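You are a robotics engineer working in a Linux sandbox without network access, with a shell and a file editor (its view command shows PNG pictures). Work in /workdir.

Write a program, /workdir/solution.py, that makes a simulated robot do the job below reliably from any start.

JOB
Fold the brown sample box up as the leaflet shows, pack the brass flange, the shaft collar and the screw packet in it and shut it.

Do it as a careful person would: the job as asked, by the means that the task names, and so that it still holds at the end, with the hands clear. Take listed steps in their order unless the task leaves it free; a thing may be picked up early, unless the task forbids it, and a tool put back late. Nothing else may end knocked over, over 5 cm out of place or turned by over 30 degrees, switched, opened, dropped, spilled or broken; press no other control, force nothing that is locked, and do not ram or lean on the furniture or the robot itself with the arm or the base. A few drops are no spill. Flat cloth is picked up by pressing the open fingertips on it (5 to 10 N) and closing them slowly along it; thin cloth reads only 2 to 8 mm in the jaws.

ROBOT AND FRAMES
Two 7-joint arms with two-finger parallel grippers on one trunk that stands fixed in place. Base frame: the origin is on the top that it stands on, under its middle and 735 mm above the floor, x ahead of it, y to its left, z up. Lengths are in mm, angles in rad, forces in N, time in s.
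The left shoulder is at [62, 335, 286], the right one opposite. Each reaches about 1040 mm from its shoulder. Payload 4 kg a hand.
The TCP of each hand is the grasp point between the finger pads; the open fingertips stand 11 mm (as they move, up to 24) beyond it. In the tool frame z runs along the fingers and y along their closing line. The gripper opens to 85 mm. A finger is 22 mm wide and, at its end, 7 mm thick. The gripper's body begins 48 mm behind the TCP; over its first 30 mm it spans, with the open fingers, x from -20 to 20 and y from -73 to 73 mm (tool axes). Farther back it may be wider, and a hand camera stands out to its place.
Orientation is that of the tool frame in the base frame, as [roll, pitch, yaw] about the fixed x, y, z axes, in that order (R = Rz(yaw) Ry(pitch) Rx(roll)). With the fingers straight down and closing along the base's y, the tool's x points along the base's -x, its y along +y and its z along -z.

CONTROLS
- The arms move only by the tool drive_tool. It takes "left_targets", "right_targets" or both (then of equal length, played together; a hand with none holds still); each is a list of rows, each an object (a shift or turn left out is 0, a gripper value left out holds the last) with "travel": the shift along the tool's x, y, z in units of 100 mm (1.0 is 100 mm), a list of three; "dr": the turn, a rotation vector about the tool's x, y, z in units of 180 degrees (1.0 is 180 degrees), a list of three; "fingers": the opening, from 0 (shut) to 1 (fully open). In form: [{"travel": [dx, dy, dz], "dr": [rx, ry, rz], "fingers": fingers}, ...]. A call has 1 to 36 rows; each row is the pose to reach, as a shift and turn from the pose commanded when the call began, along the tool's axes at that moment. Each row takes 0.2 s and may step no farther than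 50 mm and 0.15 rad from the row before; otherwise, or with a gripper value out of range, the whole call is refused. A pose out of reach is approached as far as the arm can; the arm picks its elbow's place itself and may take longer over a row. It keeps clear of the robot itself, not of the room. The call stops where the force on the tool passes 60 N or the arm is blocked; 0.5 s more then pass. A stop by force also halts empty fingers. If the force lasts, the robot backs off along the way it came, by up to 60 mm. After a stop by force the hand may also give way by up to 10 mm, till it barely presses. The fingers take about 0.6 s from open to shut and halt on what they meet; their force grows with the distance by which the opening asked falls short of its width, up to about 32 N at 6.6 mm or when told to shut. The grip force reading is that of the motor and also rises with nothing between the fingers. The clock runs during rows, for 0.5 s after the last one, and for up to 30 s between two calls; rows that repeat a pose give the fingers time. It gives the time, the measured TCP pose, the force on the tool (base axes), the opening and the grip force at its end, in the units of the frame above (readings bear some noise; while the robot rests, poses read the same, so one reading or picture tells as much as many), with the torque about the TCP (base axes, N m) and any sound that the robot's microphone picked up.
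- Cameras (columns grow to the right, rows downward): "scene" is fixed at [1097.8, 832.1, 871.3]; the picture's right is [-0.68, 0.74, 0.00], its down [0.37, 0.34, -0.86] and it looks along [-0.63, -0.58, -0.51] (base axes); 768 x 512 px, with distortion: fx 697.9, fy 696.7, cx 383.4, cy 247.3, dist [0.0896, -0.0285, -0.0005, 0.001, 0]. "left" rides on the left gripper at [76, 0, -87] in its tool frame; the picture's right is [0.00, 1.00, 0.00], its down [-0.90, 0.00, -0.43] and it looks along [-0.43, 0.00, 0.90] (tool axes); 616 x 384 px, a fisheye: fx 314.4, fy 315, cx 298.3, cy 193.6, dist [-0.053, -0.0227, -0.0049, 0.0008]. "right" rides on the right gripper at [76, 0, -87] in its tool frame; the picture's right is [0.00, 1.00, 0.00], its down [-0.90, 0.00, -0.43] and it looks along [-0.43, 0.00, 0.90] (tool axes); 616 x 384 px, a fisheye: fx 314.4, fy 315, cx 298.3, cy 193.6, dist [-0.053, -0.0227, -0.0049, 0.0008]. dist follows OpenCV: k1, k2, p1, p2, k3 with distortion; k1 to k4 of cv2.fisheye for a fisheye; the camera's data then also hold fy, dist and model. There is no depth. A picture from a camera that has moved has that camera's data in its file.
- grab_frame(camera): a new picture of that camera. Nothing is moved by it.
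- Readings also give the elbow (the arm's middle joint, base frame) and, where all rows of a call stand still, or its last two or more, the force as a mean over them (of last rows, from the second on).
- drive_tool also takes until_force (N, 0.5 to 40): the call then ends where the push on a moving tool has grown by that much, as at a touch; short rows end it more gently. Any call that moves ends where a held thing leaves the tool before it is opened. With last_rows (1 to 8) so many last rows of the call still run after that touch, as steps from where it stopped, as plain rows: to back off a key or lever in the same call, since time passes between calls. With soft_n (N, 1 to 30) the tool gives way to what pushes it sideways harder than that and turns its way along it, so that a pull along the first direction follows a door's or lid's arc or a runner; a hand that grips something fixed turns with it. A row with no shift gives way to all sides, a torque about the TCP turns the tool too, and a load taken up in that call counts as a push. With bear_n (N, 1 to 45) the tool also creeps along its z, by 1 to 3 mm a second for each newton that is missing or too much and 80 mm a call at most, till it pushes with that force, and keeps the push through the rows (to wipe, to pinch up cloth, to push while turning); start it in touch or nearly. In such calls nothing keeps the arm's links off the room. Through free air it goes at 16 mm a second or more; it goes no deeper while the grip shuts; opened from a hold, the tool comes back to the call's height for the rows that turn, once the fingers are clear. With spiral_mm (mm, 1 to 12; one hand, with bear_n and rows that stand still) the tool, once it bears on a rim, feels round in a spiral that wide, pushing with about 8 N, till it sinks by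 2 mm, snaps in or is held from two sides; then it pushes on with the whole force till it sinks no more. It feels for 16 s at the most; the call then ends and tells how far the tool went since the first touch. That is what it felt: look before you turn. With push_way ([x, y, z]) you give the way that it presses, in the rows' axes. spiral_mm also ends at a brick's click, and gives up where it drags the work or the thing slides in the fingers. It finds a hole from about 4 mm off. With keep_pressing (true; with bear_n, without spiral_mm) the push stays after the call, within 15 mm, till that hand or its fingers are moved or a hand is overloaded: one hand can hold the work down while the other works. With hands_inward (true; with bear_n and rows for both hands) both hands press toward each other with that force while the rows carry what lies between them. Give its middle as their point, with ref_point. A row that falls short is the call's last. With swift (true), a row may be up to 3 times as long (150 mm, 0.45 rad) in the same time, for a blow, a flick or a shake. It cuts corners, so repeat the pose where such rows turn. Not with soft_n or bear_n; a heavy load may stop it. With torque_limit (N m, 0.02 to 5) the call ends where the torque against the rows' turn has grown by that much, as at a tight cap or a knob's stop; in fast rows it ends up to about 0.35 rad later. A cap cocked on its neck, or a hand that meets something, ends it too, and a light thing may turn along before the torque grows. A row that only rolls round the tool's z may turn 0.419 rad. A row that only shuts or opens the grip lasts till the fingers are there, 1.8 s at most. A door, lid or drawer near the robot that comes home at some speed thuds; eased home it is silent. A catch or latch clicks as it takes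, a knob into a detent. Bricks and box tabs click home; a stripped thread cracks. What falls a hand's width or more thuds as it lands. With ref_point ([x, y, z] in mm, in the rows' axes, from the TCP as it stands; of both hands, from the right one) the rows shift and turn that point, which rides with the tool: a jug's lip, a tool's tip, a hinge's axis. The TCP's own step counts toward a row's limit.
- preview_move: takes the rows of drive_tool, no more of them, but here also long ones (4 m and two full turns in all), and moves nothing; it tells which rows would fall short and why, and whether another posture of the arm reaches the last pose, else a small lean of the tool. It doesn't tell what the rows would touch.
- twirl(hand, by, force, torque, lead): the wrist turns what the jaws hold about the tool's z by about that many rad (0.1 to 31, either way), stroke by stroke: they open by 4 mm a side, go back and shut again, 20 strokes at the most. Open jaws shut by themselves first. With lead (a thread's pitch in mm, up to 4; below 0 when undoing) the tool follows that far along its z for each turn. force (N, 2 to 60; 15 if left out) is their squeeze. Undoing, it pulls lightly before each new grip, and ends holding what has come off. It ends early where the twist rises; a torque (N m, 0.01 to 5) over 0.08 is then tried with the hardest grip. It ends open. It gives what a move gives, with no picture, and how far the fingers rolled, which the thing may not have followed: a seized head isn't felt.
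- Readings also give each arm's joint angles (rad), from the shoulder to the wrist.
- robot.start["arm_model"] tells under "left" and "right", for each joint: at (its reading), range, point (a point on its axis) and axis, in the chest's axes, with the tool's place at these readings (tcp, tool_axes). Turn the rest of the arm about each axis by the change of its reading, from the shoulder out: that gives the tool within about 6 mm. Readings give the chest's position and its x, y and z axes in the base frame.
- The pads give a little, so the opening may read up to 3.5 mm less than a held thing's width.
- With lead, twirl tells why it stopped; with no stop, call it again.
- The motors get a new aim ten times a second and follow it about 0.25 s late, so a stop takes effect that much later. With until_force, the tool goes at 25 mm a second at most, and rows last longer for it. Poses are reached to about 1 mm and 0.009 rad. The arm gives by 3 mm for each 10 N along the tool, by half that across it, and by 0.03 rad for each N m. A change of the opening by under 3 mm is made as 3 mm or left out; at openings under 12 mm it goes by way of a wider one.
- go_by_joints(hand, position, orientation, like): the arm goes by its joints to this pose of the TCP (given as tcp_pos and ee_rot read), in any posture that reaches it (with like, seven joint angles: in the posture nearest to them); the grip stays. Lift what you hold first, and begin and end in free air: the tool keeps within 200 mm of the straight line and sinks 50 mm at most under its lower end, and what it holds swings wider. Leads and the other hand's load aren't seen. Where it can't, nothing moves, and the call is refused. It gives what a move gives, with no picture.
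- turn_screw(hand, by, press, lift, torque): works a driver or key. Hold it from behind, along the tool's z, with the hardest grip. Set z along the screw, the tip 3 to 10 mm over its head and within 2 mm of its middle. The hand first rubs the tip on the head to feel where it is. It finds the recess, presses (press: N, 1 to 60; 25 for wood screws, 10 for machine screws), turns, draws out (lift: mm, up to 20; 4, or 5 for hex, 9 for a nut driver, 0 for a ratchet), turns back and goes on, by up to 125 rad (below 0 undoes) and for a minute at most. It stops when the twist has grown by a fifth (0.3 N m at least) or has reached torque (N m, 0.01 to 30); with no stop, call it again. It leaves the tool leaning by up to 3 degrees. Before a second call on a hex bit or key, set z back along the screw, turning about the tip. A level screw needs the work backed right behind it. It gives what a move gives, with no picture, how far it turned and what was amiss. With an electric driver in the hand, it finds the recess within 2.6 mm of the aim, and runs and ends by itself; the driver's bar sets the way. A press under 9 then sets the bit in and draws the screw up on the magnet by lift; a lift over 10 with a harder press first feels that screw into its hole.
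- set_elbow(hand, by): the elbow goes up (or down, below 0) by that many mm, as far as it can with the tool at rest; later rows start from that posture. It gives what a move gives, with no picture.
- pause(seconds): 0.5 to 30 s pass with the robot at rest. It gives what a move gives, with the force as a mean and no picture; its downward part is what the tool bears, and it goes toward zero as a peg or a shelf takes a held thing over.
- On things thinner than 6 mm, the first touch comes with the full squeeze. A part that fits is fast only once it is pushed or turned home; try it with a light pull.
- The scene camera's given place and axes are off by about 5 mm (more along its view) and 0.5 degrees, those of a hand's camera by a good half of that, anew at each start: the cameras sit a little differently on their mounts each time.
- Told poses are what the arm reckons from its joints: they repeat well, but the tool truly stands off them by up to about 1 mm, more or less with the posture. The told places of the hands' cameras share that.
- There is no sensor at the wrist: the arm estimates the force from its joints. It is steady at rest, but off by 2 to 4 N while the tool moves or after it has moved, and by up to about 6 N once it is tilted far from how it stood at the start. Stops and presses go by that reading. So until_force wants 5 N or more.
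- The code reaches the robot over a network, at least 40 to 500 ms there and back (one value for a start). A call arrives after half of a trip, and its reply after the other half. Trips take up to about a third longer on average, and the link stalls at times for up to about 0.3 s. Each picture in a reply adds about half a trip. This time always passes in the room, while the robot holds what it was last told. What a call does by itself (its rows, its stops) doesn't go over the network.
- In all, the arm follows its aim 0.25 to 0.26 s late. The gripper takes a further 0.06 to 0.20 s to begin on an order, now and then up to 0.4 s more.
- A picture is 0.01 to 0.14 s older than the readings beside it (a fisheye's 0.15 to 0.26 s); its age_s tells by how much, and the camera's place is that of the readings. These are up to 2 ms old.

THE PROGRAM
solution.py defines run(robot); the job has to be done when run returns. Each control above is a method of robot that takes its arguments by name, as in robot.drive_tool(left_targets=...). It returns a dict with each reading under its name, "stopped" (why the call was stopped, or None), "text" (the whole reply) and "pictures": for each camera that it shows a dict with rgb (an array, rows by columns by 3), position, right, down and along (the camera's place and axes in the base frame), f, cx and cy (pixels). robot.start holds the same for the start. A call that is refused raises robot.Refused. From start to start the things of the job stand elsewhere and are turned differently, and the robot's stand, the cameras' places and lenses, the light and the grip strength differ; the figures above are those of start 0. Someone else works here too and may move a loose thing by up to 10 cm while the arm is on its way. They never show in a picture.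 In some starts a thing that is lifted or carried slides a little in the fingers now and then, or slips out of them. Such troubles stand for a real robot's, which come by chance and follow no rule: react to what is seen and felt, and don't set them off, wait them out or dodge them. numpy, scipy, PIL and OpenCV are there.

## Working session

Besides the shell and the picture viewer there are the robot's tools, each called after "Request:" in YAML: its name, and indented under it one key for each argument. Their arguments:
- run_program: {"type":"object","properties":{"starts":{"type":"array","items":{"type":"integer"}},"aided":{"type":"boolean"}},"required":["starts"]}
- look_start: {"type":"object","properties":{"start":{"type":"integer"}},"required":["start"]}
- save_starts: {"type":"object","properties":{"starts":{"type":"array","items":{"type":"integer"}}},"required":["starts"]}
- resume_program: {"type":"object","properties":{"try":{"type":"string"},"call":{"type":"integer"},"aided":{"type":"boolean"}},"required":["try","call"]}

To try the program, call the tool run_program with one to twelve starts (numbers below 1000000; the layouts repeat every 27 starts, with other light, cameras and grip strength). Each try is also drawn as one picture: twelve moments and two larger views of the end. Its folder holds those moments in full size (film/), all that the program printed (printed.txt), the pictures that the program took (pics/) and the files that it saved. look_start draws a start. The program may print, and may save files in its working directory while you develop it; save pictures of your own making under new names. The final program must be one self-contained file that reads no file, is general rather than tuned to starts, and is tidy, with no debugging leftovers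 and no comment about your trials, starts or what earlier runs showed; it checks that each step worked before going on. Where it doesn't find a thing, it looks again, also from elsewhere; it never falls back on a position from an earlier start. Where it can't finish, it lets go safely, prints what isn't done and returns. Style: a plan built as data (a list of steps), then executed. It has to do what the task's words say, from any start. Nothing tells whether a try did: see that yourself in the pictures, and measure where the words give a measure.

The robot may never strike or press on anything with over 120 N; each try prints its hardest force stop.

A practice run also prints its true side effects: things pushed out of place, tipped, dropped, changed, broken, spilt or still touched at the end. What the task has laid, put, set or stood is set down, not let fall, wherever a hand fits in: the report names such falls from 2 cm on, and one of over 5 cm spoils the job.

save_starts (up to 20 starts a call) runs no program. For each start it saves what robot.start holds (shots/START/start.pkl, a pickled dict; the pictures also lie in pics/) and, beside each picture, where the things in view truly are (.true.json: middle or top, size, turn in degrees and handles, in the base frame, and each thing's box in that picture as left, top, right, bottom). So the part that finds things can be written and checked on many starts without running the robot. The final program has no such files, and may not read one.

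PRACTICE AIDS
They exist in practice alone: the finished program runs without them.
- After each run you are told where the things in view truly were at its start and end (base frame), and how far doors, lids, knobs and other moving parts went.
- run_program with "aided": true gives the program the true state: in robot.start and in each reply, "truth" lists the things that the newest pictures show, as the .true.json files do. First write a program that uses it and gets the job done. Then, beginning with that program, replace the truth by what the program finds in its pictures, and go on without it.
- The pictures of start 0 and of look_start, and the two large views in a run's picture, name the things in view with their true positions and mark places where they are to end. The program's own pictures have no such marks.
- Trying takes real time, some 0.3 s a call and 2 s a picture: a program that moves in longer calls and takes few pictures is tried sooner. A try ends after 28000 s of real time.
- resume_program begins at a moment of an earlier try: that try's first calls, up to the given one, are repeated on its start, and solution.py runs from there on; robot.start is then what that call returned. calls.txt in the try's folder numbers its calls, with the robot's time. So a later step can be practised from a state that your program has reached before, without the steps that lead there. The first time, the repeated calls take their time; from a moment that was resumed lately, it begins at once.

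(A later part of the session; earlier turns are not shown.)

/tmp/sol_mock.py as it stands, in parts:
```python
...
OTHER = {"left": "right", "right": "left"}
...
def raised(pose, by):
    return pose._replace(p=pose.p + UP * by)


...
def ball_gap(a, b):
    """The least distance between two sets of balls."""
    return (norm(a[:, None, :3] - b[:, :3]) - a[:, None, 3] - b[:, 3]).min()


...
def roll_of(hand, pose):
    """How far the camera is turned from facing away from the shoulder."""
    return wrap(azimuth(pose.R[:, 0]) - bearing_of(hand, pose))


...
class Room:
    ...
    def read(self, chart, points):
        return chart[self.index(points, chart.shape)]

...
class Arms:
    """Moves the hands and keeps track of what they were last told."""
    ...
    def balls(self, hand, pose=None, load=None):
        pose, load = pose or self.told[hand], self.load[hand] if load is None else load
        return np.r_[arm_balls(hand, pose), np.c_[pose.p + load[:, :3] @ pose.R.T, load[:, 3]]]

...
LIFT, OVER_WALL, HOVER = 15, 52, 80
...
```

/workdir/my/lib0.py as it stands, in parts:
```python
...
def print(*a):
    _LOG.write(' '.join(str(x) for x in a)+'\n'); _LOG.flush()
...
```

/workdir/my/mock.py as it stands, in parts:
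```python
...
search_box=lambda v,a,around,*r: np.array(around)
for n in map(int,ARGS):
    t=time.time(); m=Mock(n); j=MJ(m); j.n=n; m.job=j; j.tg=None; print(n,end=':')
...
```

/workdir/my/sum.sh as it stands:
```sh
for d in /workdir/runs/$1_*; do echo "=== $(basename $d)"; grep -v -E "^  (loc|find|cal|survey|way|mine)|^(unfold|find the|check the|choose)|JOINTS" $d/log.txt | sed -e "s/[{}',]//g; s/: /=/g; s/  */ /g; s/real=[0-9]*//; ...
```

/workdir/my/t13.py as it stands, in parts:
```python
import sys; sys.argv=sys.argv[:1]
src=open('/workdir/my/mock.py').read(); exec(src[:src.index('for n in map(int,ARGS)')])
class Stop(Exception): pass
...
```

```bash
cd /workdir; cat /tmp/m3.txt; for s in 181 182 183 184 185 186; do echo "=== $s"; sed -n '/^fold the back wall/,$p' runs/110_start$s/log.txt | grep -v JOINTS | sed -e "s/[{}',]//g; s/: /=/g; s/  */ /g; s/real=[0-9]*//; s/rs=.*iw=[0-9]* //" | cut -c1-150 | head -${N:-75}; done | head -330
```

```text
0: <col r lean20 [ 250 -480]> <fla l lean20 [250 220]> drag [ 11 -28] slide [ 200 -160 -170] slide [220 -20 170] slide [ 100 -120 -100] slide [180 -20 -90] <fla l lean10 box>@[215 105  26]@[197  24  63] <col r lean10 box>@[ 197 -144   22]@[197 -65  59] <pac l lean40 [210 220]> <pac l lean20 box>@[184 172  22]@[148 -20  59] slide [ 180  -60 -100] | high 64 335 2611 101 81s
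1: <col r lean10 [ 290 -320]> <fla r lean30 [ 290 -460]> drag [65  4] slide [ 220    0 -180] slide [280 100 170] (3s) slide [240 -40 120] <fla r lean0 box> (6s)@[ 267 -166   25]@[245 -84  62] <col r lean10 box>@[ 254 -172   22]@[202  -9  59] <pac l lean20 box>@[265 117  22]@[267 -24  59] (2s) | high 62 300 2253 93 169s
3: (2s) (2s) <pac l lean20 [310 240]> <fla r lean10 [ 310 -420]> <col r lean30 [ 250 -520]> slide [260 -40 160] slide [280 100 170] slide [240 -40 120] <fla r lean0 box>@[ 265 -161   25]@[245 -84  62] <col r lean0 box>@[ 270 -163   20]@[204 -12  58] <pac l lean0 box>@[282  92  18]@[260 -27  55] | high 62 303 2281 93 72s
5: <fla r lean10 [ 270 -360]> <pac l lean20 [290 240]> <col r lean30 [ 270 -500]> drag [42 11] slide [260 -40 160] slide [280 100 170] slide [240 -40 120] <fla r lean10 box>@[ 244 -204   26]@[247 -86  63] <col r lean0 box>@[ 279 -172   21]@[204 -12  58] <pac l lean10 box>@[278 111  19]@[264 -26  56] | high 64 309 2216 95 55s
6: <pac l lean20 [310 420]> <fla r lean0 [ 310 -240]> slide [260  40  20] slide [ 280 -100   10] slide [240  40  60] <fla r lean0 box>@[ 257 -113   25]@[204  12  62] <col l lean10 box>@[132 -38  22]@[248  87  59] <pac l lean0 box>@[277 158  18]@[260  28  55] | high 62 296 2318 91 45s
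7: <col r lean10 [ 250 -220]> <pac l lean30 [210 500]> drag [33 34] slide [200 160 -10] slide [220  20  10] slide [100 120 -80] slide [180  20 -90] <fla l lean10 box>@[111 -95  26]@[197  64  63] <col r lean10 box>@[ 215 -106   22]@[197 -25  59] <pac l lean10 box>@[231 160  19]@[152  20  56] slide [180  60 -80] | high 64 322 2495 99 48s
8: <pac l lean0 [330 340]> <col r lean30 [ 330 -400]> slide [ 280   60 -160] slide [280 100 170] slide [240 -40 120] <fla r lean10 box>@[ 249 -201   26]@[247 -86  63] <col r lean0 box>@[ 278 -156   21]@[204 -12  58] <pac l lean0 box>@[283  94  18]@[260 -27  55] | high 64 288 2114 91 51s
9: <pac l lean20 [250 440]> <fla r lean10 [ 250 -220]> drag [ 45 -34] slide [200 100  70] slide [220  20  10] slide [100 120 -80] slide [180  20 -90] <fla l lean0 box>@[ 227 -102   25]@[197  61  62] <col r lean20 box>@[ 130 -109   24]@[197 -28  61] <pac l lean10 box>@[190 148  19]@[152  20  56] slide [180  60 -80] | high 62 321 2375 99 52s
10: <fla l lean10 [250 220]> <col r lean40 [ 230 -500]> <fla l lean10 [250 440]> <pac l lean30 [150 500]> slide [240  60  20] slide [100 120 -80] slide [180  20 -90] <fla l lean10 box>@[201 148  26]@[197  64  63] <col r lean10 box>@[ 197 -114   22]@[197 -25  59] <pac l lean20 box>@[155 151  22]@[148  20  59] slide [180  60 -80] | high 64 323 2510 98 68s
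11: <pac l lean40 [210 500]> drag [24 15] slide [200 160 -10] slide [220  20  10] slide [100 120 -80] slide [180  20 -90] <fla l lean0 box>@[ 120 -106   25]@[197  61  62] <col r lean20 box>@[ 195 -121   24]@[197 -28  61] <pac l lean10 box>@[214 152  19]@[152  20  56] slide [180  60 -80] | high 62 314 2504 97 51s
13: <pac l lean20 [290 460]> slide [260  40  20] slide [100 120 -80] slide [180  20 -90] <fla l lean0 box>@[200 -93  25]@[197  61  62] <col r lean30 box>@[ 108 -119   26]@[197 -28  63] <pac l lean0 box>@[291 202  18]@[156  20  55] slide [180  60 -80] | high 64 297 2358 92 53s
14: <fla r lean10 [ 290 -380]> <col r lean20 [ 270 -500]> slide [260 -60 160] slide [280 100 170] slide [240 -40 120] <fla r lean10 box>@[ 258 -198   26]@[247 -86  63] <col r lean0 box>@[ 279 -172   20]@[204 -12  58] <pac l lean40 [250 140]> <pac l lean0 box>@[251 112  18]@[260 -27  55] | high 64 303 2207 93 66s
15: <col l lean40 [330 380]> <fla l lean40 [290 480]> shove 15 drag [-20 -25] slide [260  60  20] slide [180 100  50] slide [300 180 160] (2s) slide [240  40  60] (2s) <fla l lean0 box>@[268 151  25]@[204  12  62] <col l lean0 box>@[266 149  20]@[246  84  58] <pac r lean20 box> (2s)@[ 127 -123   22]@[267  24  59] | high 62 326 2583 98 64s
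16: <pac l lean30 [250 440]> <fla r lean20 [ 110 -140]> drag [ 71 -82] drag [ 27 -12] slide [220  20  10] slide [100 120 -80] slide [180  20 -90] <fla l lean0 box>@[ 124 -106   25]@[197  61  62] <col l lean0 box>@[ 112 -101   21]@[197 -22  58] <pac l lean10 box>@[190 148  19]@[152  20  56] slide [180  60 -80] | high 62 319 2415 98 54s
17: <col r lean10 [ 270 -360]> <fla r lean40 [ 290 -460]> drag [ 43 -39] slide [260 -40 160] slide [280 100 170] slide [240 -40 120] <fla r lean0 box>@[ 273 -174   25]@[245 -84  62] <col r lean10 box>@[ 247 -174   22]@[202  -9  59] <pac r lean0 box>@[233 115  18]@[260 -28  55] | high 62 302 2235 93 62s
18: <col l lean0 [330 340]> <fla l lean10 [310 440]> <pac l lean10 [430 100]> (4s) drag [-7 -8] (6s) shove 4 slide [ 280   60 -160] slide [280 100 170] slide [240 -40 120] (4s) (7s) (5s) <fla l lean0 box>@[267  96  25]@[245 -84  62] <col l lean0 box>@[241  93  21]@[204 -12  58] <pac l lean10 box>@[348  37  19]@[264 -26  56] (2s) (2s) | high 62 319 2592 97 104s
20: <col r lean20 [ 270 -340]> <pac l lean30 [290 360]> slide [240 -60  90] slide [280 100 170] slide [240 -40 120] <fla r lean10 box>@[ 247 -206   26]@[247 -86  63] <col r lean10 box>@[ 242 -185   22]@[202  -9  59] <pac l lean10 box>@[280 108  19]@[264 -26  56] | high 64 289 2078 91 70s
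21: <col r lean0 [ 350 -320]> <fla r lean10 [ 310 -420]> <pac l lean30 [330 360]> drag [ 49 -33] slide [ 280   60 -160] slide [280 100 170] slide [240 -40 120] <fla r lean0 box> (2s)@[ 265 -161   25]@[245 -84  62] <col r lean0 box>@[ 283 -161   21]@[204 -12  58] <pac l lean0 box>@[283  96  18]@[260 -27  55] | high 62 308 2331 95 74s
22: <col l lean10 [330 340]> <pac r lean30 [430 100]> drag [28 12] slide [ 280   60 -160] slide [280 100 170] slide [240 -40 120] (2s) (2s) <fla r lean10 box> (3s)@[152  58  26]@[247 -86  63] <col l lean0 box>@[249 115  20]@[204 -12  58] <pac l lean10 box>@[348  37  19]@[264 -26  56] (3s) | high 64 302 2374 93 80s
23: <col r lean20 [ 290 -280]> slide [240 -60  90] slide [280 100 170] slide [240 -40 120] <fla r lean30 box>@[ 204 -255   30]@[248 -88  67] <col r lean10 box>@[ 246 -178   22]@[202  -9  59] <pac r lean0 box>@[193  84  18]@[260 -27  55] | high 68 278 2022 89 54s
24: <fla r lean0 [ 350 -340]> <col r lean20 [ 310 -440]> slide [260 -60 160] slide [280 100 170] slide [240 -40 120] <fla r lean0 box>@[ 276 -152   25]@[245 -84  62] <col r lean0 box>@[ 285 -175   20]@[204 -12  58] <pac r lean20 box>@[241 107  22]@[267 -24  59] | high 62 291 2206 91 60s
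25: <col r lean40 [ 250 -440]> <fla l lean20 [110 160]> slide [200 -40  90] slide [220 -20 170] slide [ 100 -120 -100] slide [180 -20 -90] <fla l lean20 box>@[152  97  29]@[197  27  66] <col r lean10 box>@[ 201 -144   22]@[197 -65  59] <pac r lean0 box>@[168  98  18]@[156 -20  55] slide [ 180  -60 -100] | high 66 313 2358 97 70s
=== 181
fold the back wall [call 282 t=593 ]
 slide 282 right -76 n=7 -> [280. 100. 170.]
 loc 288 v65 [239.8 -22.1 170.2] err moved 1.3 190/1/0.27
 mine sync 290 right [-0.3 0.7 0.6] 0.4
 grip 295 right 2.9 27.0 [314.7 -36. 25.5] [-0.6 -0.7 0.4]
 loc 307 v67 [279.7 102.2 169.9] err moved 2.3 343/1/0.33
 way 307 2 left margin 18
 loc 314 v69 [279.6 100.9 169.8] err moved 1.3 288/3/0.22
 elbows [59. 35.]
 mine sync 319 left [0.5 0.1 4. ] 0.4
 mine sync 321 left [ 0.4 0.1 -4.5] 0.5
 mine sync 322 right [ 0.2 0.5 -13.5] 0.4
 loc 324 v72 [280.5 101.5 169.8] err moved 35.7 266/21/0.21 315/1/0.21
 true 
 mine f=34 bw=0 fmax 40
fold the right lid wing [call 324 t=681 ]
 true 
 mine f=34 bw=0 fmax 0
 way 324 5 left margin 15
 mine sync 327 left [-0. 0.1 -1.6] 0.5
 loc 330 v74 [280.8 102.6 169.9] err moved 2.3 231/0/0.34
 mine sync 341 left [-1. 0.3 0.3] 0.3
 mine sync 342 right [ -0.7 0.3 -12.8] 0.2
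 loc 344 v77 [282.1 103.1 169.7] err moved 1.6 230/0/0.31 227/0/0.31
 true 
 mine f=35 bw=0 rlw=88 fmax 39
fold the left lid wing [call 344 t=718 ]
 true 
 mine f=35 bw=0 rlw=88 fmax 0
 way 344 0 right margin 24
 mine sync 345 right [0.7 0.7 0.6] 0.2
 mine sync 346 left [ 1.5 -0.2 -0.2] 0.6
 mine sync 350 right [-0.9 -0.5 -1. ] 0.3
 loc 352 v79 [280.9 102.3 169.8] err moved 2.6 231/0/0.39
 elbows [52. 3.]
 mine sync 363 right [ 0.2 -0.2 1.1] 0.4
 mine sync 364 left [ 0.7 -1. -16.9] 0.3
 loc 366 v82 [279.3 102.9 170.1] err moved 3.2 226/1/0.37 225/1/0.37
 true 
 mine f=35 bw=0 rlw=91 llw=92 fmax 41
fold the lid flap [call 366 t=752 ]
 true 
 mine f=35 bw=0 rlw=91 llw=92 fmax 0
 slide 366 right -76 n=8 -> [240. -40. 120.]
 loc 369 v83 [281.3 101.4 169.6] err moved 2.9 154/5/0.39
 mine sync 370 right [ 0.3 0.1 -1. ] 0.2
 grip 372 right 2.9 27.0 [349.4 54.5 56.5] [0.1 -3.0 0.6]
 mine sync 375 right [ 6.3 7.3 -0.6] 1.3
 STOP 376 drive_tool stopped in row 5 (left hand)=the arm was blocked (hand on the other arm); the commanded p
 true 
 mine f=35 bw=0 rlw=90 llw=92 fmax 40
 TROUBLE 376 the right hand was stopped=stopped in row 5 (left hand)=the arm was blocked (hand on the
 mine sync 377 right [-0.6 1.1 -0.1] 0.4
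 mine sync 378 left [-4. 0. -6.5] 1.0
 mine sync 379 left [1.8 1.6 4.8] 1.3
 mine sync 384 right [ 0.4 -1.4 -1.3] 0.4
 loc 385 v85 [252.5 -22. 119.7] err moved 23.4 365/5/0.21
fold the lid flap [call 385 t=789 ]
 true 
 mine f=36 bw=0 rlw=91 llw=90 fmax 14
 way 385 0 left margin 20
 mine sync 386 right [0.3 1.1 0.9] 0.1
 mine sync 387 right [ 0.7 0.3 -0.9] 0.4
 mine sync 388 left [ 0.6 0. -1.2] 0.3
 mine sync 391 right [ 1. -0.4 0.3] 0.3
 loc 393 v87 [252.5 -21.3 120.1] err moved 1.2 200/0/0.26
 mine sync 404 right [ -1.1 0.7 -14.7] 0.3
 loc 406 v90 [252. -21.7 119.8] err moved 1.4 150/1/0.29 151/0/0.32
 true 
 mine f=36 bw=0 rlw=92 llw=90 lf=73 fmax 40
set the box back on its floor [call 406 t=829 ]
 way 406 1 left margin 24
 mine sync 407 right [0.6 0.6 0.7] 0.4
 mine sync 408 left [-0.2 0.7 0.8] 0.3
 loc 410 v92 [252.8 -22.2 119.8] err moved 1.6 298/1/0.35
=== 182
fold the back wall [call 227 t=479 ]
 way 227 2 left margin 13
 mine sync 228 right [0.8 0.5 1.5] 0.5
 loc 234 v58 [280. 98.2 168.9] err moved 1.4 258/0/0.24
 elbows [53. 3.]
 mine sync 239 left [ 0.8 -0.8 3.8] 0.2
 mine sync 241 left [ 0.1 1.2 -3.8] 0.2
 mine sync 242 right [ 0.9 0.8 -13.6] 0.5
 loc 244 v61 [280.3 98.3 168.9] err moved 34.5 246/25/0.22 264/12/0.22
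 true 
 mine f=34 bw=0 fmax 39
fold the right lid wing [call 244 t=538 ]
 true 
 mine f=34 bw=0 fmax 0
 way 244 5 left margin 15
 mine sync 247 left [ 0.3 -1. 0.8] 0.3
 mine sync 248 left [-0.6 0.7 1. ] 0.2
 loc 253 v63 [280.2 99.1 168.8] err moved 1.2 207/3/0.31
 elbows [53. 13.]
 mine sync 264 left [ 0.9 -0.6 -0.5] 0.4
 mine sync 265 right [ -1.6 -0.8 -12.6] 0.4
 loc 267 v66 [281.4 99.2 168.6] err moved 1.4 208/0/0.31 205/0/0.31
 true 
 mine f=34 bw=0 rlw=92 fmax 40
fold the left lid wing [call 267 t=581 ]
 true 
 mine f=34 bw=0 rlw=92 fmax 0
 way 267 0 right margin 29
 mine sync 268 right [0.7 1. 0.4] 0.2
 mine sync 269 left [-1.1 0.4 -0.6] 0.3
 mine sync 273 right [-0. -1. -0.6] 0.1
 loc 275 v68 [281.5 99.1 168.6] err moved 0.3 231/0/0.34
 elbows [47. 8.]
 mine sync 286 right [0.2 0.8 0.7] 0.2
 mine sync 287 left [ 0.6 -0.8 -17.5] 0.6
 loc 289 v71 [280.4 98.3 168.8] err moved 1.4 218/0/0.38 218/0/0.38
 true 
 mine f=34 bw=0 rlw=92 llw=92 fmax 39
fold the lid flap [call 289 t=617 ]
 true 
 mine f=34 bw=0 rlw=92 llw=92 fmax 0
 slide 289 right -76 n=8 -> [240. -40. 120.]
 loc 292 v72 [281.3 98.8 168.8] err moved 1.3 146/6/0.39
 grip 295 right 2.7 38.2 [348.6 50.3 56.3] [1.6 -0.9 -0.2]
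 STOP 298 drive_tool stopped in row 2 (right hand)=the force on the tool passed its limit at 60 N (the reading
 true 
 mine f=35 bw=0 rlw=92 llw=92 fmax 40
 TROUBLE 298 the right hand was stopped=stopped in row 2 (right hand)=the force on the tool passed it
 mine sync 300 left [-2.1 1.5 -7.8] 0.8
 mine sync 302 left [ 1.8 -1. 6.8] 1.2
 mine sync 307 right [-0.9 0.5 -0.1] 0.5
 loc 308 v74 [250.2 -22.3 120. ] err moved 21.8 380/0/0.20
fold the lid flap [call 308 t=654 ]
 true 
 mine f=36 bw=0 rlw=93 llw=92 fmax 17
 way 308 0 left margin 16
 mine sync 310 right [ 1.1 0.4 -0.9] 0.5
 mine sync 311 left [-0.6 1.3 -1.8] 0.4
 mine sync 314 right [ 2. 0.4 -0.9] 0.3
 loc 316 v76 [251.4 -22.8 120. ] err moved 1.7 201/0/0.25
 mine sync 326 left [0.2 0.1 1.4] 0.5
 mine sync 327 right [ 0.6 -0.7 -13.1] 0.3
 loc 329 v79 [250.8 -23.2 119.9] err moved 1.2 159/0/0.29 158/1/0.31
 true 
 mine f=36 bw=0 rlw=93 llw=91 lf=73 fmax 37
set the box back on its floor [call 329 t=693 ]
 way 329 1 left margin 23
 loc 333 v81 [251.4 -23.1 120. ] err moved 0.8 282/1/0.31
 mine sync 334 right [-0.1 1.3 0. ] 0.4
 mine sync 339 left [ 0.8 -0.9 0.2] 0.5
 loc 341 v84 [260.5 -21.2 119.6] err moved 45.6 259/6/0.30 254/6/0.32
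 true 
 mine f=0 bw=43 rlw=93 llw=92 lf=73 fmax 10
bring the tray within reach [call 341 t=711 ]
 way 341 1 left margin 28
=== 183
fold the back wall [call 303 t=634 ]
 slide 303 right -76 n=5 -> [280. 100. 170.]
 loc 308 v72 [271.9 27.5 171.6] err moved 2.1 188/1/0.26
 grip 315 right 2.6 20.0 [347. 16.7 25.6] [1.0 -2.0 -0.7]
 loc 330 v74 [279.8 100.2 170.4] err moved 1.0 365/1/0.32
 way 330 2 left margin 17
 loc 337 v76 [279.2 100. 170.2] err moved 0.7 294/1/0.21
 elbows [60. 30.]
 mine sync 342 left [-0.1 -0.5 4.4] 0.2
 mine sync 344 left [-0.8 1. -5.1] 0.3
 mine sync 345 right [ 1. 0.7 -14.2] 0.9
 loc 347 v79 [279.6 100.2 170.2] err moved 35.5 275/11/0.20 276/11/0.20
 true 
 mine ls=90 lfe=88 lbe=90 f=35 bw=0 fmax 40
fold the right lid wing [call 347 t=728 ]
 true 
 mine ls=90 lfe=88 lbe=90 f=35 bw=0 fmax 0
 way 347 5 left margin 15
 mine sync 349 left [ 1.3 -1.2 1.8] 0.4
 loc 353 v81 [280.2 102. 170.1] err moved 5.2 237/0/0.35
 mine sync 365 right [ -0.7 -0.9 -14.2] 0.8
 loc 367 v84 [282.2 99.6 169.5] err moved 3.8 225/0/0.36 226/0/0.35
 true 
 mine ls=92 lfe=88 lbe=90 f=38 bw=0 rlw=89 fmax 38
fold the left lid wing [call 367 t=766 ]
 true 
 mine ls=92 lfe=88 lbe=90 f=38 bw=0 rlw=89 fmax 0
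 way 367 0 right margin 24
 mine sync 368 right [1.3 0.6 0.7] 0.6
 mine sync 371 right [ 0.2 -0.1 -2.3] 0.5
 loc 373 v86 [282. 99.5 169.6] err moved 1.4 239/0/0.42
 mine sync 384 right [ 0.1 -0.2 1.4] 0.4
 mine sync 385 left [ 0.3 -0.6 -17.9] 0.4
 loc 387 v89 [279.6 100. 170.4] err moved 4.3 222/3/0.41 221/3/0.41
 true 
 mine ls=92 lfe=88 lbe=90 f=36 bw=0 rlw=91 llw=89 fmax 41
fold the lid flap [call 387 t=799 ]
 true 
 mine ls=92 lfe=88 lbe=90 f=36 bw=0 rlw=91 llw=89 fmax 0
 slide 387 right -76 n=8 -> [240. -40. 120.]
 loc 392 v90 [281.5 97.9 169.8] err moved 3.5 176/5/0.36
 grip 398 right 2.6 20.5 [348.8 50.7 56.2] [1.2 0.1 -0.9]
 STOP 401 drive_tool stopped in row 2 (left hand)=the force on the tool passed its limit at 60 N (the readings
 true 
 mine ls=90 lfe=88 lbe=90 f=36 bw=0 rlw=91 llw=90 fmax 38
 TROUBLE 401 the right hand was stopped=stopped in row 2 (left hand)=the force on the tool passed its
 mine sync 403 left [-2.9 -0.8 -2.2] 0.4
 mine sync 405 left [2.6 1.6 1.4] 0.8
 mine sync 411 right [-0.5 0.6 -0.6] 1.0
 loc 412 v92 [248.4 -21.7 119.7] err moved 20.2 339/8/0.27
fold the lid flap [call 412 t=843 ]
 true 
 mine ls=88 lfe=88 lbe=90 f=36 bw=0 rlw=92 llw=88 fmax 8
 way 412 0 left margin 18
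 mine sync 414 right [ 0.5 0.5 -1.8] 0.4
 mine sync 415 left [-0.6 -0.6 -1.3] 0.4
 mine sync 419 right [ 0.3 -0.8 0.8] 0.2
 loc 421 v94 [249.2 -21.1 120. ] err moved 1.6 206/0/0.42
 elbows [51. 8.]
 mine sync 432 right [ -1.6 -0.3 -13.5] 0.6
 loc 434 v97 [248.8 -22.9 119.6] err moved 2.3 159/0/0.44 172/1/0.31
 true 
 mine ls=91 lfe=88 lbe=90 f=36 bw=0 rlw=92 llw=90 lf=72 fmax 39
set the box back on its floor [call 434 t=885 ]
 way 434 1 left margin 22
 mine sync 436 left [-0.1 1.9 -0.5] 0.2
 loc 438 v99 [250.1 -22.5 119.7] err moved 2.5 286/1/0.33
 mine sync 439 right [0.6 1.1 0.2] 0.5
 loc 446 v102 [257.1 -19.4 120.2] err moved 45.1 267/4/0.38 261/4/0.38
 true 
 mine ls=92 lfe=88 lbe=90 f=0 bw=40 rlw=92 llw=91 lf=72 fmax 5
bring the tray within reach [call 446 t=904 ]
 way 446 1 left margin 28
pack the brass flange [call 446 t=904 ]
 transfer 446 flange right lean 10 w 28 [ 268.8 -279.8 15. ] -> [263. -63.4 120.2]
=== 184
fold the back wall [call 277 t=598 ]
 way 277 2 left margin 11
 loc 283 v63 [277.6 100.1 167.8] err moved 0.9 294/0/0.21
 mine sync 288 left [-1.1 1.1 3.6] 0.4
 mine sync 290 left [ 0.1 -0.8 -4.6] 0.2
 mine sync 291 right [ -0.1 1. -13.5] 0.6
 loc 293 v66 [277.7 100.4 167.8] err moved 35.6 301/0/0.20 301/0/0.20
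 true 
 mine ls=90 lfe=87 lbe=91 f=35 bw=0 fmax 39
fold the right lid wing [call 293 t=660 ]
 true 
 mine ls=90 lfe=87 lbe=91 f=35 bw=0 fmax 0
 way 293 6 left margin 8
 mine sync 298 left [-0.4 0.7 -0.8] 0.3
 loc 303 v68 [277.8 100.7 167.8] err moved 0.7 220/0/0.32
 elbows [23. 53.]
 mine sync 315 right [ -1.8 -0.5 -14.9] 0.7
 loc 317 v71 [278.1 100.8 167.9] err moved 0.4 218/0/0.31 218/0/0.31
 true 
 mine ls=90 lfe=87 lbe=91 f=34 bw=0 rlw=92 fmax 39
fold the left lid wing [call 317 t=706 ]
 true 
 mine ls=90 lfe=87 lbe=91 f=34 bw=0 rlw=92 fmax 0
 way 317 0 right margin 29
 mine sync 320 right [0.8 0.9 0.2] 0.3
 loc 325 v73 [277.9 100.3 167.7] err moved 1.8 236/0/0.36
 elbows [42. 52.]
 mine sync 337 left [ 0.6 -0.2 -17. ] 0.3
 loc 339 v76 [276.8 100. 168. ] err moved 2.0 220/1/0.38 220/1/0.38
 true 
 mine ls=90 lfe=87 lbe=91 f=35 bw=0 rlw=92 llw=93 fmax 41
fold the lid flap [call 339 t=744 ]
 true 
 mine ls=90 lfe=87 lbe=91 f=35 bw=0 rlw=92 llw=93 fmax 0
 slide 339 right -76 n=8 -> [240. -40. 120.]
 loc 341 v77 [278.2 100.3 167.7] err moved 1.6 152/1/0.36
 grip 344 right 2.9 18.9 [345. 50.1 55.8] [-0.2 0.4 0.4]
 mine sync 347 right [3.7 6.7 0.2] 1.0
 mine sync 348 right [ 1.3 -4.2 -1.2] 1.0
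 mine sync 349 left [ 0.7 -1.2 0.1] 0.3
 mine sync 353 left [-0.3 0.6 0.8] 0.2
 mine sync 354 right [ 0.6 0.5 -1.2] 0.4
 loc 355 v79 [252. -27.3 119.7] err moved 18.2 359/2/0.21
 way 355 0 left margin 23
 mine sync 357 right [ 1.6 -0.2 1.4] 0.2
 mine sync 358 left [-0.8 0.9 -2.4] 0.6
 mine sync 360 right [-0. -0.1 -1.3] 0.4
 loc 362 v81 [252.8 -27. 119.6] err moved 1.4 205/0/0.26
 mine sync 373 right [ -0.4 -0.2 -13. ] 0.2
 loc 375 v84 [253.3 -27.2 119.5] err moved 1.3 179/0/0.31 180/0/0.31
 true 
 mine ls=90 lfe=87 lbe=91 f=37 bw=0 rlw=91 llw=94 lf=71 fmax 41
set the box back on its floor [call 375 t=838 ]
 way 375 1 left margin 28
 mine sync 376 right [-0.4 0.9 1.4] 0.2
 mine sync 377 left [-0.5 1.3 0.4] 0.2
 loc 379 v86 [252.8 -27.4 119.9] err moved 1.6 297/1/0.33
 loc 387 v89 [262.1 -24.6 120.4] err moved 46.7 274/1/0.30 290/2/0.29
 true 
 mine ls=91 lfe=87 lbe=91 f=0 bw=42 rlw=91 llw=95 lf=71 fmax 7
bring the tray within reach [call 387 t=858 ]
 way 387 1 left margin 35
pack the brass flange [call 387 t=858 ]
 transfer 387 flange right lean 20 w 28 [ 12. 232. 225.] -> [268.2 -68.5 120.4]
 mine sync 388 left [ 0. -1.4 2.1] 0.3
 mine sync 390 right [-0.4 -0.3 -0.9] 0.2
 mine sync 391 right [ 0.1 -0.2 1.5] 0.3
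 find 393 v90 flange [ 6. 230. 0.] err 
 mine sync 394 right [ 0.1 -0.7 -0.9] 0.4
 grip 396 right 29.1 24.0 [ 10.5 235.2 12.8] [1.4 0.1 0.8]
 there 402 v92 [(100 0) (74 2)] [array([185.1 80. 25.9])]
 there 405 v94 [(116 1) (78 2)] [array([271.7 -74.6 63.7])]
 mine sync 409 right [0.7 0.6 0.7] 0.5
 mine sync 410 right [-1. -1. -0.7] 0.6
 find 411 v95 flange [269.7 -70.6 0. ] err 
=== 185
fold the back wall [call 232 t=530 ]
 way 232 2 left margin 14
 mine sync 233 right [-1.1 -0. -0.2] 0.6
 loc 239 v59 [277.5 101.8 169.4] err moved 0.4 293/0/0.22
 elbows [58. 5.]
 mine sync 244 left [ 0.5 -0.4 4.2] 0.3
 mine sync 246 left [-0. -0.6 -4.8] 0.4
 mine sync 247 right [ -0.7 0.8 -14.3] 0.5
 loc 249 v62 [277.6 102.2 169.4] err moved 35.2 281/15/0.20 307/13/0.20
 true 
 mine f=34 bw=0 fmax 39
fold the right lid wing [call 249 t=592 ]
 true 
 mine f=34 bw=0 fmax 0
 way 249 5 left margin 11
 mine sync 250 right [ 1.2 -0.2 0.1] 0.5
 loc 258 v64 [278.2 103.3 169.4] err moved 2.7 228/0/0.31
 elbows [46. 27.]
 mine sync 270 right [ -0.4 -0.2 -14.2] 0.8
 loc 272 v67 [279.3 101.1 169.3] err moved 3.0 224/0/0.31 224/0/0.31
 true 
 mine f=36 bw=0 rlw=91 fmax 39
fold the left lid wing [call 272 t=638 ]
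 true 
 mine f=36 bw=0 rlw=91 fmax 0
```

```bash
cd /workdir && ls runs/110_start182 runs/110_start182/film; sed -n 285,300p runs/110_start182/calls.txt | cut -c1-260; for s in 182 183; do echo "=== $s"; sed -n '/^bring the tray/,$p' runs/110_start$s/log.txt | grep -v -E "JOINTS|mine|true" | sed -e "s/[{}',]//g; s/: /=/g; s/  */ /g; s/real=[0-9]*//; s/rs=.*iw=[0-9]* //" | cut -c1-150 ; done
```

```text
runs/110_start182:
calls.txt
film
film.png
log.txt
pics
plan.pkl
printed.txt
rec.pkl
solution.py
states.pkl

runs/110_start182/film:
00_0s.png
01_35s.png
02_60s.png
03_117s.png
04_161s.png
05_228s.png
06_334s.png
07_435s.png
08_562s.png
09_704s.png
10_868s.png
11_1047s.png
285 613.5 s pause
286 616.1 s drive_tool
287 617.2 s drive_tool
288 617.3 s grab_frame
289 617.4 s grab_frame
290 621.3 s drive_tool
291 622.5 s set_elbow
292 622.5 s grab_frame
293 629.2 s drive_tool
294 630.5 s drive_tool
295 631.7 s drive_tool
296 635.1 s drive_tool
297 636.1 s drive_tool
298 637.3 s drive_tool
299 638.1 s drive_tool
300 639.1 s drive_tool
=== 182
bring the tray within reach [call 341 t=711 ]
 way 341 1 left margin 28
pack the brass flange [call 341 t=711 ]
 transfer 341 flange right lean 10 w 28 [ 260. -242. 30.] -> [265.9 -65.3 119.6]
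 find 343 v85 flange [ 260. -242. 0.] err 
 grip 346 right 29.2 43.5 [ 257.2 -243.3 10.3] [0.6 -1.5 0.0]
 there 353 v87 [(0 0) (30 0)] [array([ 257.7 -200.2 24.1])]
 there 356 v89 [(0 0) (77 4)] [array([267.7 -68.4 61.2])]
 find 362 v90 flange [267.7 -68.4 0. ] err 
 loc 364 v92 [260.4 -20.6 119.6] err moved 0.7 75/0/0.71
pack the shaft collar [call 364 t=735 ]
 transfer 364 collar right lean 10 w 40 [ 291.6 -341.7 0. ] -> [224.9 7.5 299.6]
 find 366 v93 collar [ 291.6 -339.7 0. ] err 
 grip 369 right 39.4 43.0 [ 287.3 -339.6 6.7] [0.3 0.9 -0.2]
 gone 375 v95 [(0 0) (52 42)] [array([ 257.4 -179.9 20.4])]
 TROUBLE 376 the box has been moved
 loc 389 v97 [259.4 -20.5 119.4] err moved 1.2 323/0/0.26
 find 391 v98 collar [ 291.7 -339.7 0. ] err 
pack the shaft collar [call 391 t=777 ]
 transfer 391 collar right lean 10 w 40 [ 291.7 -339.7 0. ] -> [224. 7.7 299.4]
 find 393 v99 collar [ 291.7 -339.7 0. ] err 
 grip 396 right 39.4 43.9 [ 288.9 -340.1 7. ] [0.9 -0.6 -0.5]
 there 402 v101 [(137 0) (82 10)] [array([ 256.7 -179.9 19. ])]
 there 405 v103 [(138 0) (44 3)] [array([222.1 11.1 56.9])]
 find 411 v104 collar [224.1 11.1 0. ] err 
 loc 413 v106 [258.9 -20.8 119.4] err moved 0.6 205/0/0.36
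pack the screw packet [call 413 t=795 ]
 transfer 413 packet left lean 0 w 55 [309. 419. 360.] -> [279.8 -9. 209.4]
 find 415 v107 packet [308. 422. 180.] err 
 grip 418 left 53.8 43.2 [308. 422.2 6.2] [-0.7 1.1 0.9]
 there 425 v109 [(23 0) (76 0)] [array([289.9 135.7 15.2])]
 there 428 v111 [(49 0) (77 0)] [array([279.8 -9. 53.5])]
 find 434 v112 packet [284. -8.3 29.1] err 
 loc 436 v114 [260.1 -21.3 119.4] err moved 1.3 185/2/0.39
shut the lid [call 436 t=821 ]
 slide 436 right -76 n=2 -> [240. -40. 120.]
 loc 439 v115 [260.3 -22.1 118.9] err moved 1.6 137/0/0.39
 grip 442 right 2.7 38.3 [297.1 -89.4 26.6] [1.1 0.2 -0.1]
 loc 451 v117 [239.7 -39. 119.8] err moved 1.2 272/0/0.31
 way 451 1 left margin 17
 loc 457 v119 [241.6 -40. 119.7] err moved 2.2 167/0/0.39
 gone 460 v120 [(15 19)] []
 TROUBLE 460 the box has been moved
 loc 470 v122 [239.6 -38.5 119.7] err moved 2.4 264/4/0.32
shut the lid [call 470 t=885 ]
 way 470 1 left margin 17
 loc 474 v124 [241.9 -39.8 119.5] err moved 2.6 161/0/0.39
 gone 477 v125 [(13 21)] []
 TROUBLE 477 the box has been moved
 loc 485 v127 [240.5 -38.7 119.8] err moved 2.0 263/0/0.32
shut the lid [call 485 t=918 ]
 way 485 1 left margin 17
 loc 492 v129 [241.8 -39.8 119.7] err moved 1.7 163/0/0.39
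 elbows [49. 2.]
 gone 495 v130 [(16 24)] []
 TROUBLE 495 the box has been moved
 loc 505 v132 [240.3 -39. 119.8] err moved 1.7 260/4/0.34
shut the lid [call 505 t=957 ]
 way 505 1 left margin 17
 loc 509 v134 [242.1 -40. 119.7] err moved 2.1 164/1/0.34
 gone 512 v135 [(15 25)] []
 TROUBLE 512 the box has been moved
 loc 520 v137 [240.6 -38.1 119.9] err moved 2.5 265/1/0.35
shut the lid [call 520 t=990 ]
 way 520 1 left margin 17
 loc 526 v139 [242.1 -39.7 119.8] err moved 2.2 167/1/0.37
 gone 529 v140 [(20 19)] []
 TROUBLE 529 the box has been moved
 loc 537 v142 [240.5 -38.2 120. ] err moved 2.2 264/1/0.34
shut the lid [call 537 t=1028 ]
 way 537 1 left margin 17
 loc 542 v144 [242.4 -39.5 119.9] err moved 2.2 164/0/0.37
 gone 545 v145 [(18 24)] []
 TROUBLE 545 the box has been moved
=== 183
bring the tray within reach [call 446 t=904 ]
 way 446 1 left margin 28
pack the brass flange [call 446 t=904 ]
 transfer 446 flange right lean 10 w 28 [ 268.8 -279.8 15. ] -> [263. -63.4 120.2]
 find 448 v103 flange [ 268.8 -279.8 0. ] err 
 grip 451 right 28.7 24.6 [ 266.1 -280.7 10.5] [1.0 -1.1 -1.4]
 there 458 v105 [(0 0) (26 2)] [array([ 259.7 -203.2 24.5])]
 there 461 v107 [(0 0) (51 4)] [array([264.8 -66.5 61.4])]
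 find 467 v108 flange [264.8 -64.5 0. ] err 
 loc 469 v110 [257.8 -21.7 119.5] err moved 3.0 78/1/0.67
pack the shaft collar [call 469 t=929 ]
 transfer 469 collar right lean 0 w 40 [ 352. -320. 30.] -> [222.4 6.5 299.5]
 find 471 v111 collar [ 352. -320. 0.] err 
 grip 474 right 39.9 25.0 [ 352.5 -320.2 7. ] [0.2 -1.5 -0.2]
 there 480 v113 [(0 0) (74 0)] [array([ 282.4 -143.6 19.8])]
 there 483 v115 [(0 0) (62 1)] [array([222.4 6.5 56.3])]
 find 489 v116 collar [222.4 8.5 0. ] err 
 loc 491 v118 [255.1 -19.7 119.8] err moved 3.5 74/0/0.51
pack the screw packet [call 491 t=952 ]
 transfer 491 packet left lean 0 w 55 [331.2 359.1 59.7] -> [275.9 -7.7 209.8]
 find 494 v119 packet [331.7 359.6 59. ] err 
 grip 497 left 54.5 24.4 [332.1 360.2 5.7] [-1.3 0.6 -0.2]
 STOP 500 drive_tool stopped in row 8 (left hand)=the held thing left the tool; the commanded pose is now the 
 TROUBLE 500 the left hand was stopped=stopped in row 8 (left hand)=the held thing left the tool; the
 loc 513 v121 [256.7 -21.1 119.7] err moved 2.2 321/0/0.30
 find 515 v122 packet [331.5 303.2 26.6] err 
pack the screw packet [call 515 t=990 ]
 transfer 515 packet left lean 0 w 55 [331.5 303.2 26.6] -> [277.5 -9.2 209.7]
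 find 517 v123 packet [332.4 301.8 28.1] err 
 grip 520 left 54.5 23.9 [332.5 301.1 5.8] [-1.1 -1.1 -0.4]
 there 527 v125 [(32 0) (98 0)] [array([301.2 120.2 18.1])]
 there 530 v127 [(85 1) (99 0)] [array([277.5 -9.2 53.9])]
 find 536 v128 packet [278.8 -8.4 29.7] err 
 loc 538 v130 [257.1 -19.4 119.9] err moved 1.9 199/2/0.42
shut the lid [call 538 t=1014 ]
 slide 538 right -76 n=2 -> [240. -40. 120.]
 loc 541 v131 [255.9 -22. 119.5] err moved 3.1 131/0/0.44
 grip 544 right 2.6 19.5 [293. -87.4 25.9] [1.5 -1.0 -0.6]
 loc 553 v133 [240.5 -38.7 119.6] err moved 1.7 273/1/0.34
 way 553 1 left margin 17
 loc 559 v135 [241.3 -39.5 119.6] err moved 1.1 162/2/0.42
 gone 562 v136 [(26 18)] []
 TROUBLE 562 the box has been moved
 loc 572 v138 [239.7 -38.9 120. ] err moved 2.1 262/7/0.35
shut the lid [call 572 t=1079 ]
 way 572 1 left margin 17
 loc 576 v140 [241. -39.6 119.6] err moved 1.8 156/4/0.41
 gone 579 v141 [(22 25)] []
 TROUBLE 579 the box has been moved
 loc 587 v143 [240.5 -38.6 119.7] err moved 1.1 262/3/0.36
shut the lid [call 587 t=1112 ]
 way 587 1 left margin 17
 loc 594 v145 [240.9 -39.4 119.6] err moved 1.0 163/1/0.42
 elbows [57. 1.]
 gone 597 v146 [(19 24)] []
 TROUBLE 597 the box has been moved
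 loc 604 v148 [240.6 -38.3 119.9] err moved 1.4 262/6/0.32
shut the lid [call 604 t=1146 ]
 way 604 1 left margin 17
 loc 611 v150 [241.1 -39.2 119.6] err moved 1.3 163/3/0.42
 elbows [49. 10.]
 gone 614 v151 [(25 24)] []
 TROUBLE 614 the box has been moved
 loc 624 v153 [240.1 -38.5 120. ] err moved 1.6 289/10/0.34
shut the lid [call 624 t=1183 ]
 way 624 1 left margin 17
 loc 628 v155 [241.2 -39.2 119.7] err moved 1.6 165/2/0.43
 loc 647 v158 [242.2 -39.4 118.3] err moved 3.6 230/1/0.50 229/3/0.46
take the hands away [call 647 t=1274 ]
```

```bash
cd /workdir && cat my/ld.py my/ov.py my/vw.py my/mont.py | cut -c1-220
```

```text
import sys,time,pickle,json,glob,os
sys.path.insert(0,'/workdir/my')
from cam import load
from top import things
from mont import mont
for f in sorted(glob.glob('/workdir/src/[a-h]_*.py')): exec(compile(open(f).read(),f,'exec'))
np.set_printoptions(precision=1,suppress=True,linewidth=170)
def survey(run):
    TT={}; M={c:np.zeros(6) for c in('left','right','scene')}
    return [View(c,p,M,TT,np.vstack([ROBOT]+[arm_balls(h,Pose(*told[h])) for h in HANDS])) for c,p,tr,told in pickle.load(open(f'/workdir/runs/{run}/survey.pkl','rb'))]
def rec(run):
    R=pickle.load(open(sorted(glob.glob(f'/workdir/runs/{run}*/rec.pkl'))[0],'rb')); T={}
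    for r in R: r['tints']=r.get('tints') or T
    if R and R[0]['step'].startswith('find the'): [V(r) for r in R[:2]]
    return R
def V(r,M=None):
    v=View(r['camera'],dict(r['pic'],rgb=cv2.imdecode(r['jpg'],1)),M or r['mounts'],r['tints'],r['balls']); v.r=r; return v
def bgr(r): return cv2.imdecode(r['jpg'],1)[...,::-1].copy()
def tr(r): return {t['name'].replace('brown sample box ',''):t for t in r['truth']}
import sys; A=sys.argv[1:]; sys.argv=sys.argv[:1]
exec(open('/workdir/my/ld.py').read())
def proj(v,P):
    pos,ax=v.eye(); x,y,z=((P-pos)@ax).T; o=np.hypot(x,y)+1e-9; a=np.arctan2(o,z); k=v.picture['dist']; s=a*np.polyval([*k[::-1],1],a**2)
    return np.c_[v.picture['cx']+v.picture['f']*s*x/o,v.picture['cy']+v.picture['fy']*s*y/o],a<1.1
def overlay(r,true=False,place=None,angles=None):
    v=V(r); im=cv2.resize(bgr(r),None,fx=1.5,fy=1.5); T=tr(r); b=T.get('brown sample box')
    place=place if place is not None else np.r_[b['centre'][:2],b['yaw']] if true and b else r['place']
    ang=angles or ({**r['angles'],**{n:t['now'] for n,t in T.items() if 'now' in t}} if true else r['angles'])
    for n,F in panel_frames(ang).items():
        for z in (0,CARD):
            p,ok=proj(v,placed(rim(n,2.5,z)[0]@F.T,place))
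            for q in p[ok]:
                u,w=((q+.5)*1.5-.5).round().astype(int)
                if 0<=u<im.shape[1] and 0<=w<im.shape[0]: im[w,u]=(255,0,0) if z else (0,0,255)
    return im
if __name__=='__main__':
    R=rec(A[0]); ims=[]
    for a in A[1:]:
        r=R[int(a.rstrip('t'))]; im=overlay(r,a.endswith('t')); cv2.putText(im,a+r['camera'][0],(8,24),0,.8,(0,255,255),2); ims.append(im)
    if len(ims)%2 and len(ims)>1: ims.append(0*ims[0])
    cv2.imwrite('/workdir/my/a.png',np.vstack([np.hstack(ims[i:i+2]) for i in range(0,len(ims),2)]))
import sys; A=sys.argv[1:]; sys.argv=sys.argv[:1]
exec(open('/workdir/my/ld.py').read())
R=rec(A[0]); ims=[]
for a in A[1:]:
    im=bgr(R[int(a)]); cv2.putText(im,a,(8,24),0,.8,(0,255,255),2); ims.append(im)
n=2 if len(ims)<=4 else 3
while len(ims)%n: ims.append(0*ims[0])
cv2.imwrite('/workdir/my/a.png',np.vstack([np.hstack(ims[i:i+n]) for i in range(0,len(ims),n)]))
import cv2, numpy as np, sys
def mont(files, out, cols=3, scale=1.0, labels=None):
    ims=[]
    for i,f in enumerate(files):
        im=cv2.imread(f) if isinstance(f,str) else f.copy()
        im=cv2.resize(im,None,fx=scale,fy=scale,interpolation=cv2.INTER_AREA if scale<1 else cv2.INTER_CUBIC)
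        t=labels[i] if labels else (f[-28:] if isinstance(f,str) else str(i))
        cv2.putText(im,t,(4,16),0,0.5,(0,255,255),1)
        ims.append(im)
    h=max(i.shape[0] for i in ims); w=max(i.shape[1] for i in ims)
    rows=(len(ims)+cols-1)//cols
    M=np.zeros((rows*h,cols*w,3),np.uint8)
    for k,im in enumerate(ims):
        M[k//cols*h:k//cols*h+im.shape[0],k%cols*w:k%cols*w+im.shape[1]]=im
    cv2.imwrite(out,M)
if __name__=='__main__':
    mont(sys.argv[4:],sys.argv[1],int(sys.argv[2]),float(sys.argv[3]))
```

```bash
cd /workdir && python my/ov.py 110_start182 118 119 120 95
```

```text
(no output)
```

View /workdir/my/a.png

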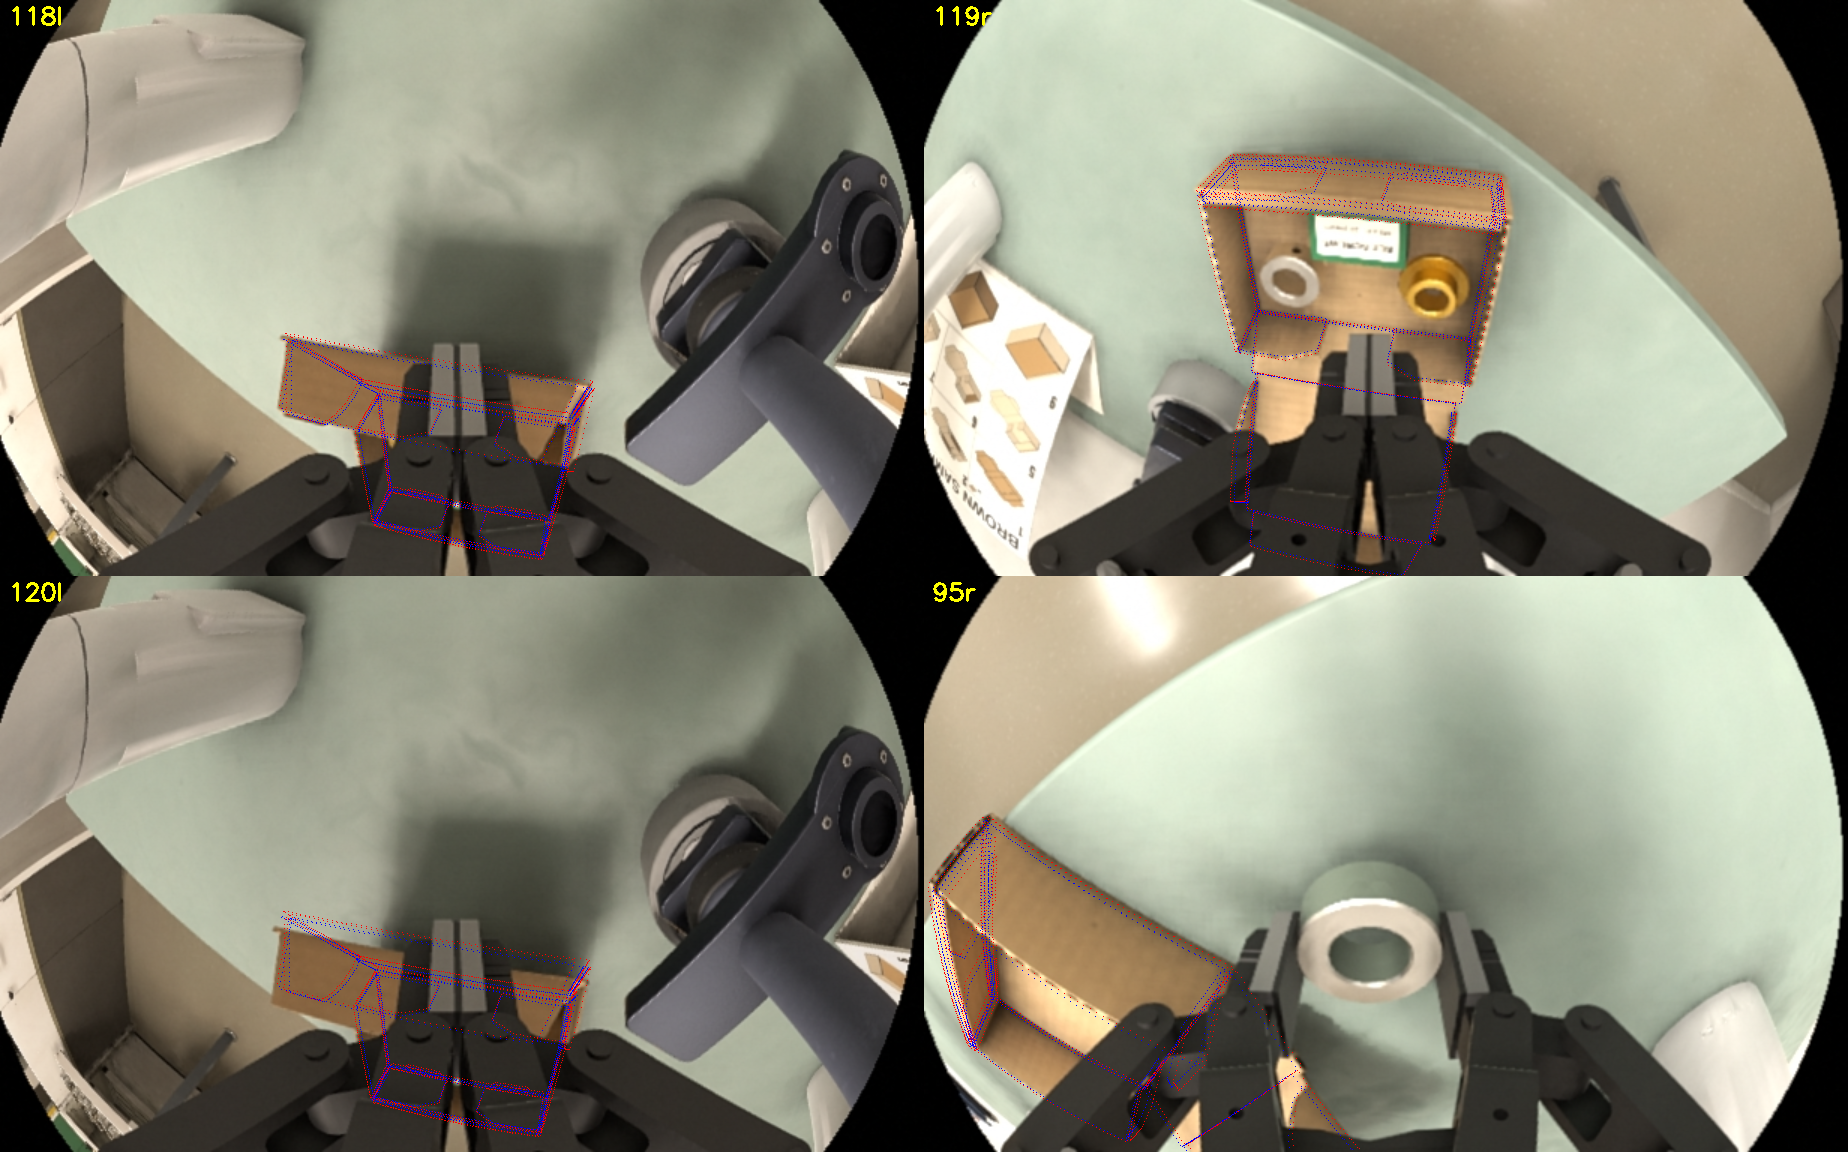

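```bash
cd /workdir && cat > /tmp/d2.py <<'E'
import sys
src=open('/workdir/my/mock.py').read().replace("for n in map(int,ARGS):","""
_m=Arms.make_room
def mr(s,hand,poses,gap,load=None):
    busy=np.vstack([s.balls(hand,p,load) for p in poses]); o=OTHER[hand]; g0=ball_gap(busy,s.balls(o)); p0=s.told[o].p
    _m(s,hand,poses,gap,load)
    if gap==50: print('\\n room',hand,poses[0].p.astype(int),poses[-1].p.astype(int),'other',p0.astype(int),'%.0f'%g0,'->',s.told[o].p.astype(int),'roll %.0f'%roll_of(o,s.told[o]),'%.0f'%ball_gap(busy,s.balls(o)),'raised %.0f'%ball_gap(s.balls(hand,raised(poses[-1],HOVER)),s.balls(o)))
Arms.make_room=mr
for n in map(int,ARGS):""")
exec(src)
E
timeout 280 python /tmp/d2.py 20; python my/ov.py 110_start182 72 73 74 71
```

```text
20: <col r lean20 [ 270 -340]> <pac l lean30 [290 360]> slide [240 -60  90]
 room right [253  74  50] [240  16  50] other [332 230 150] 68 -> [332 230 150] roll 90 68 raised 111
 slide [280 100 170]
 room right [ 240 -136   50] [354  86  50] other [205   5 123] -14 -> [411 330 320] roll 66 138 raised 130
 slide [240 -40 120]
 room right [348  53  80] [ 248 -122   80] other [ 220 -104  120] -54 -> [ 220 -104  120] roll -20 -54 raised -40
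 <fla r lean10 box>@[ 247 -206   26]@[247 -86  63] <col r lean10 box>@[ 242 -185   22]@[202  -9  59] <pac l lean10 box>@[280 108  19]@[264 -26  56] | high 64 289 2078 91 27s
```

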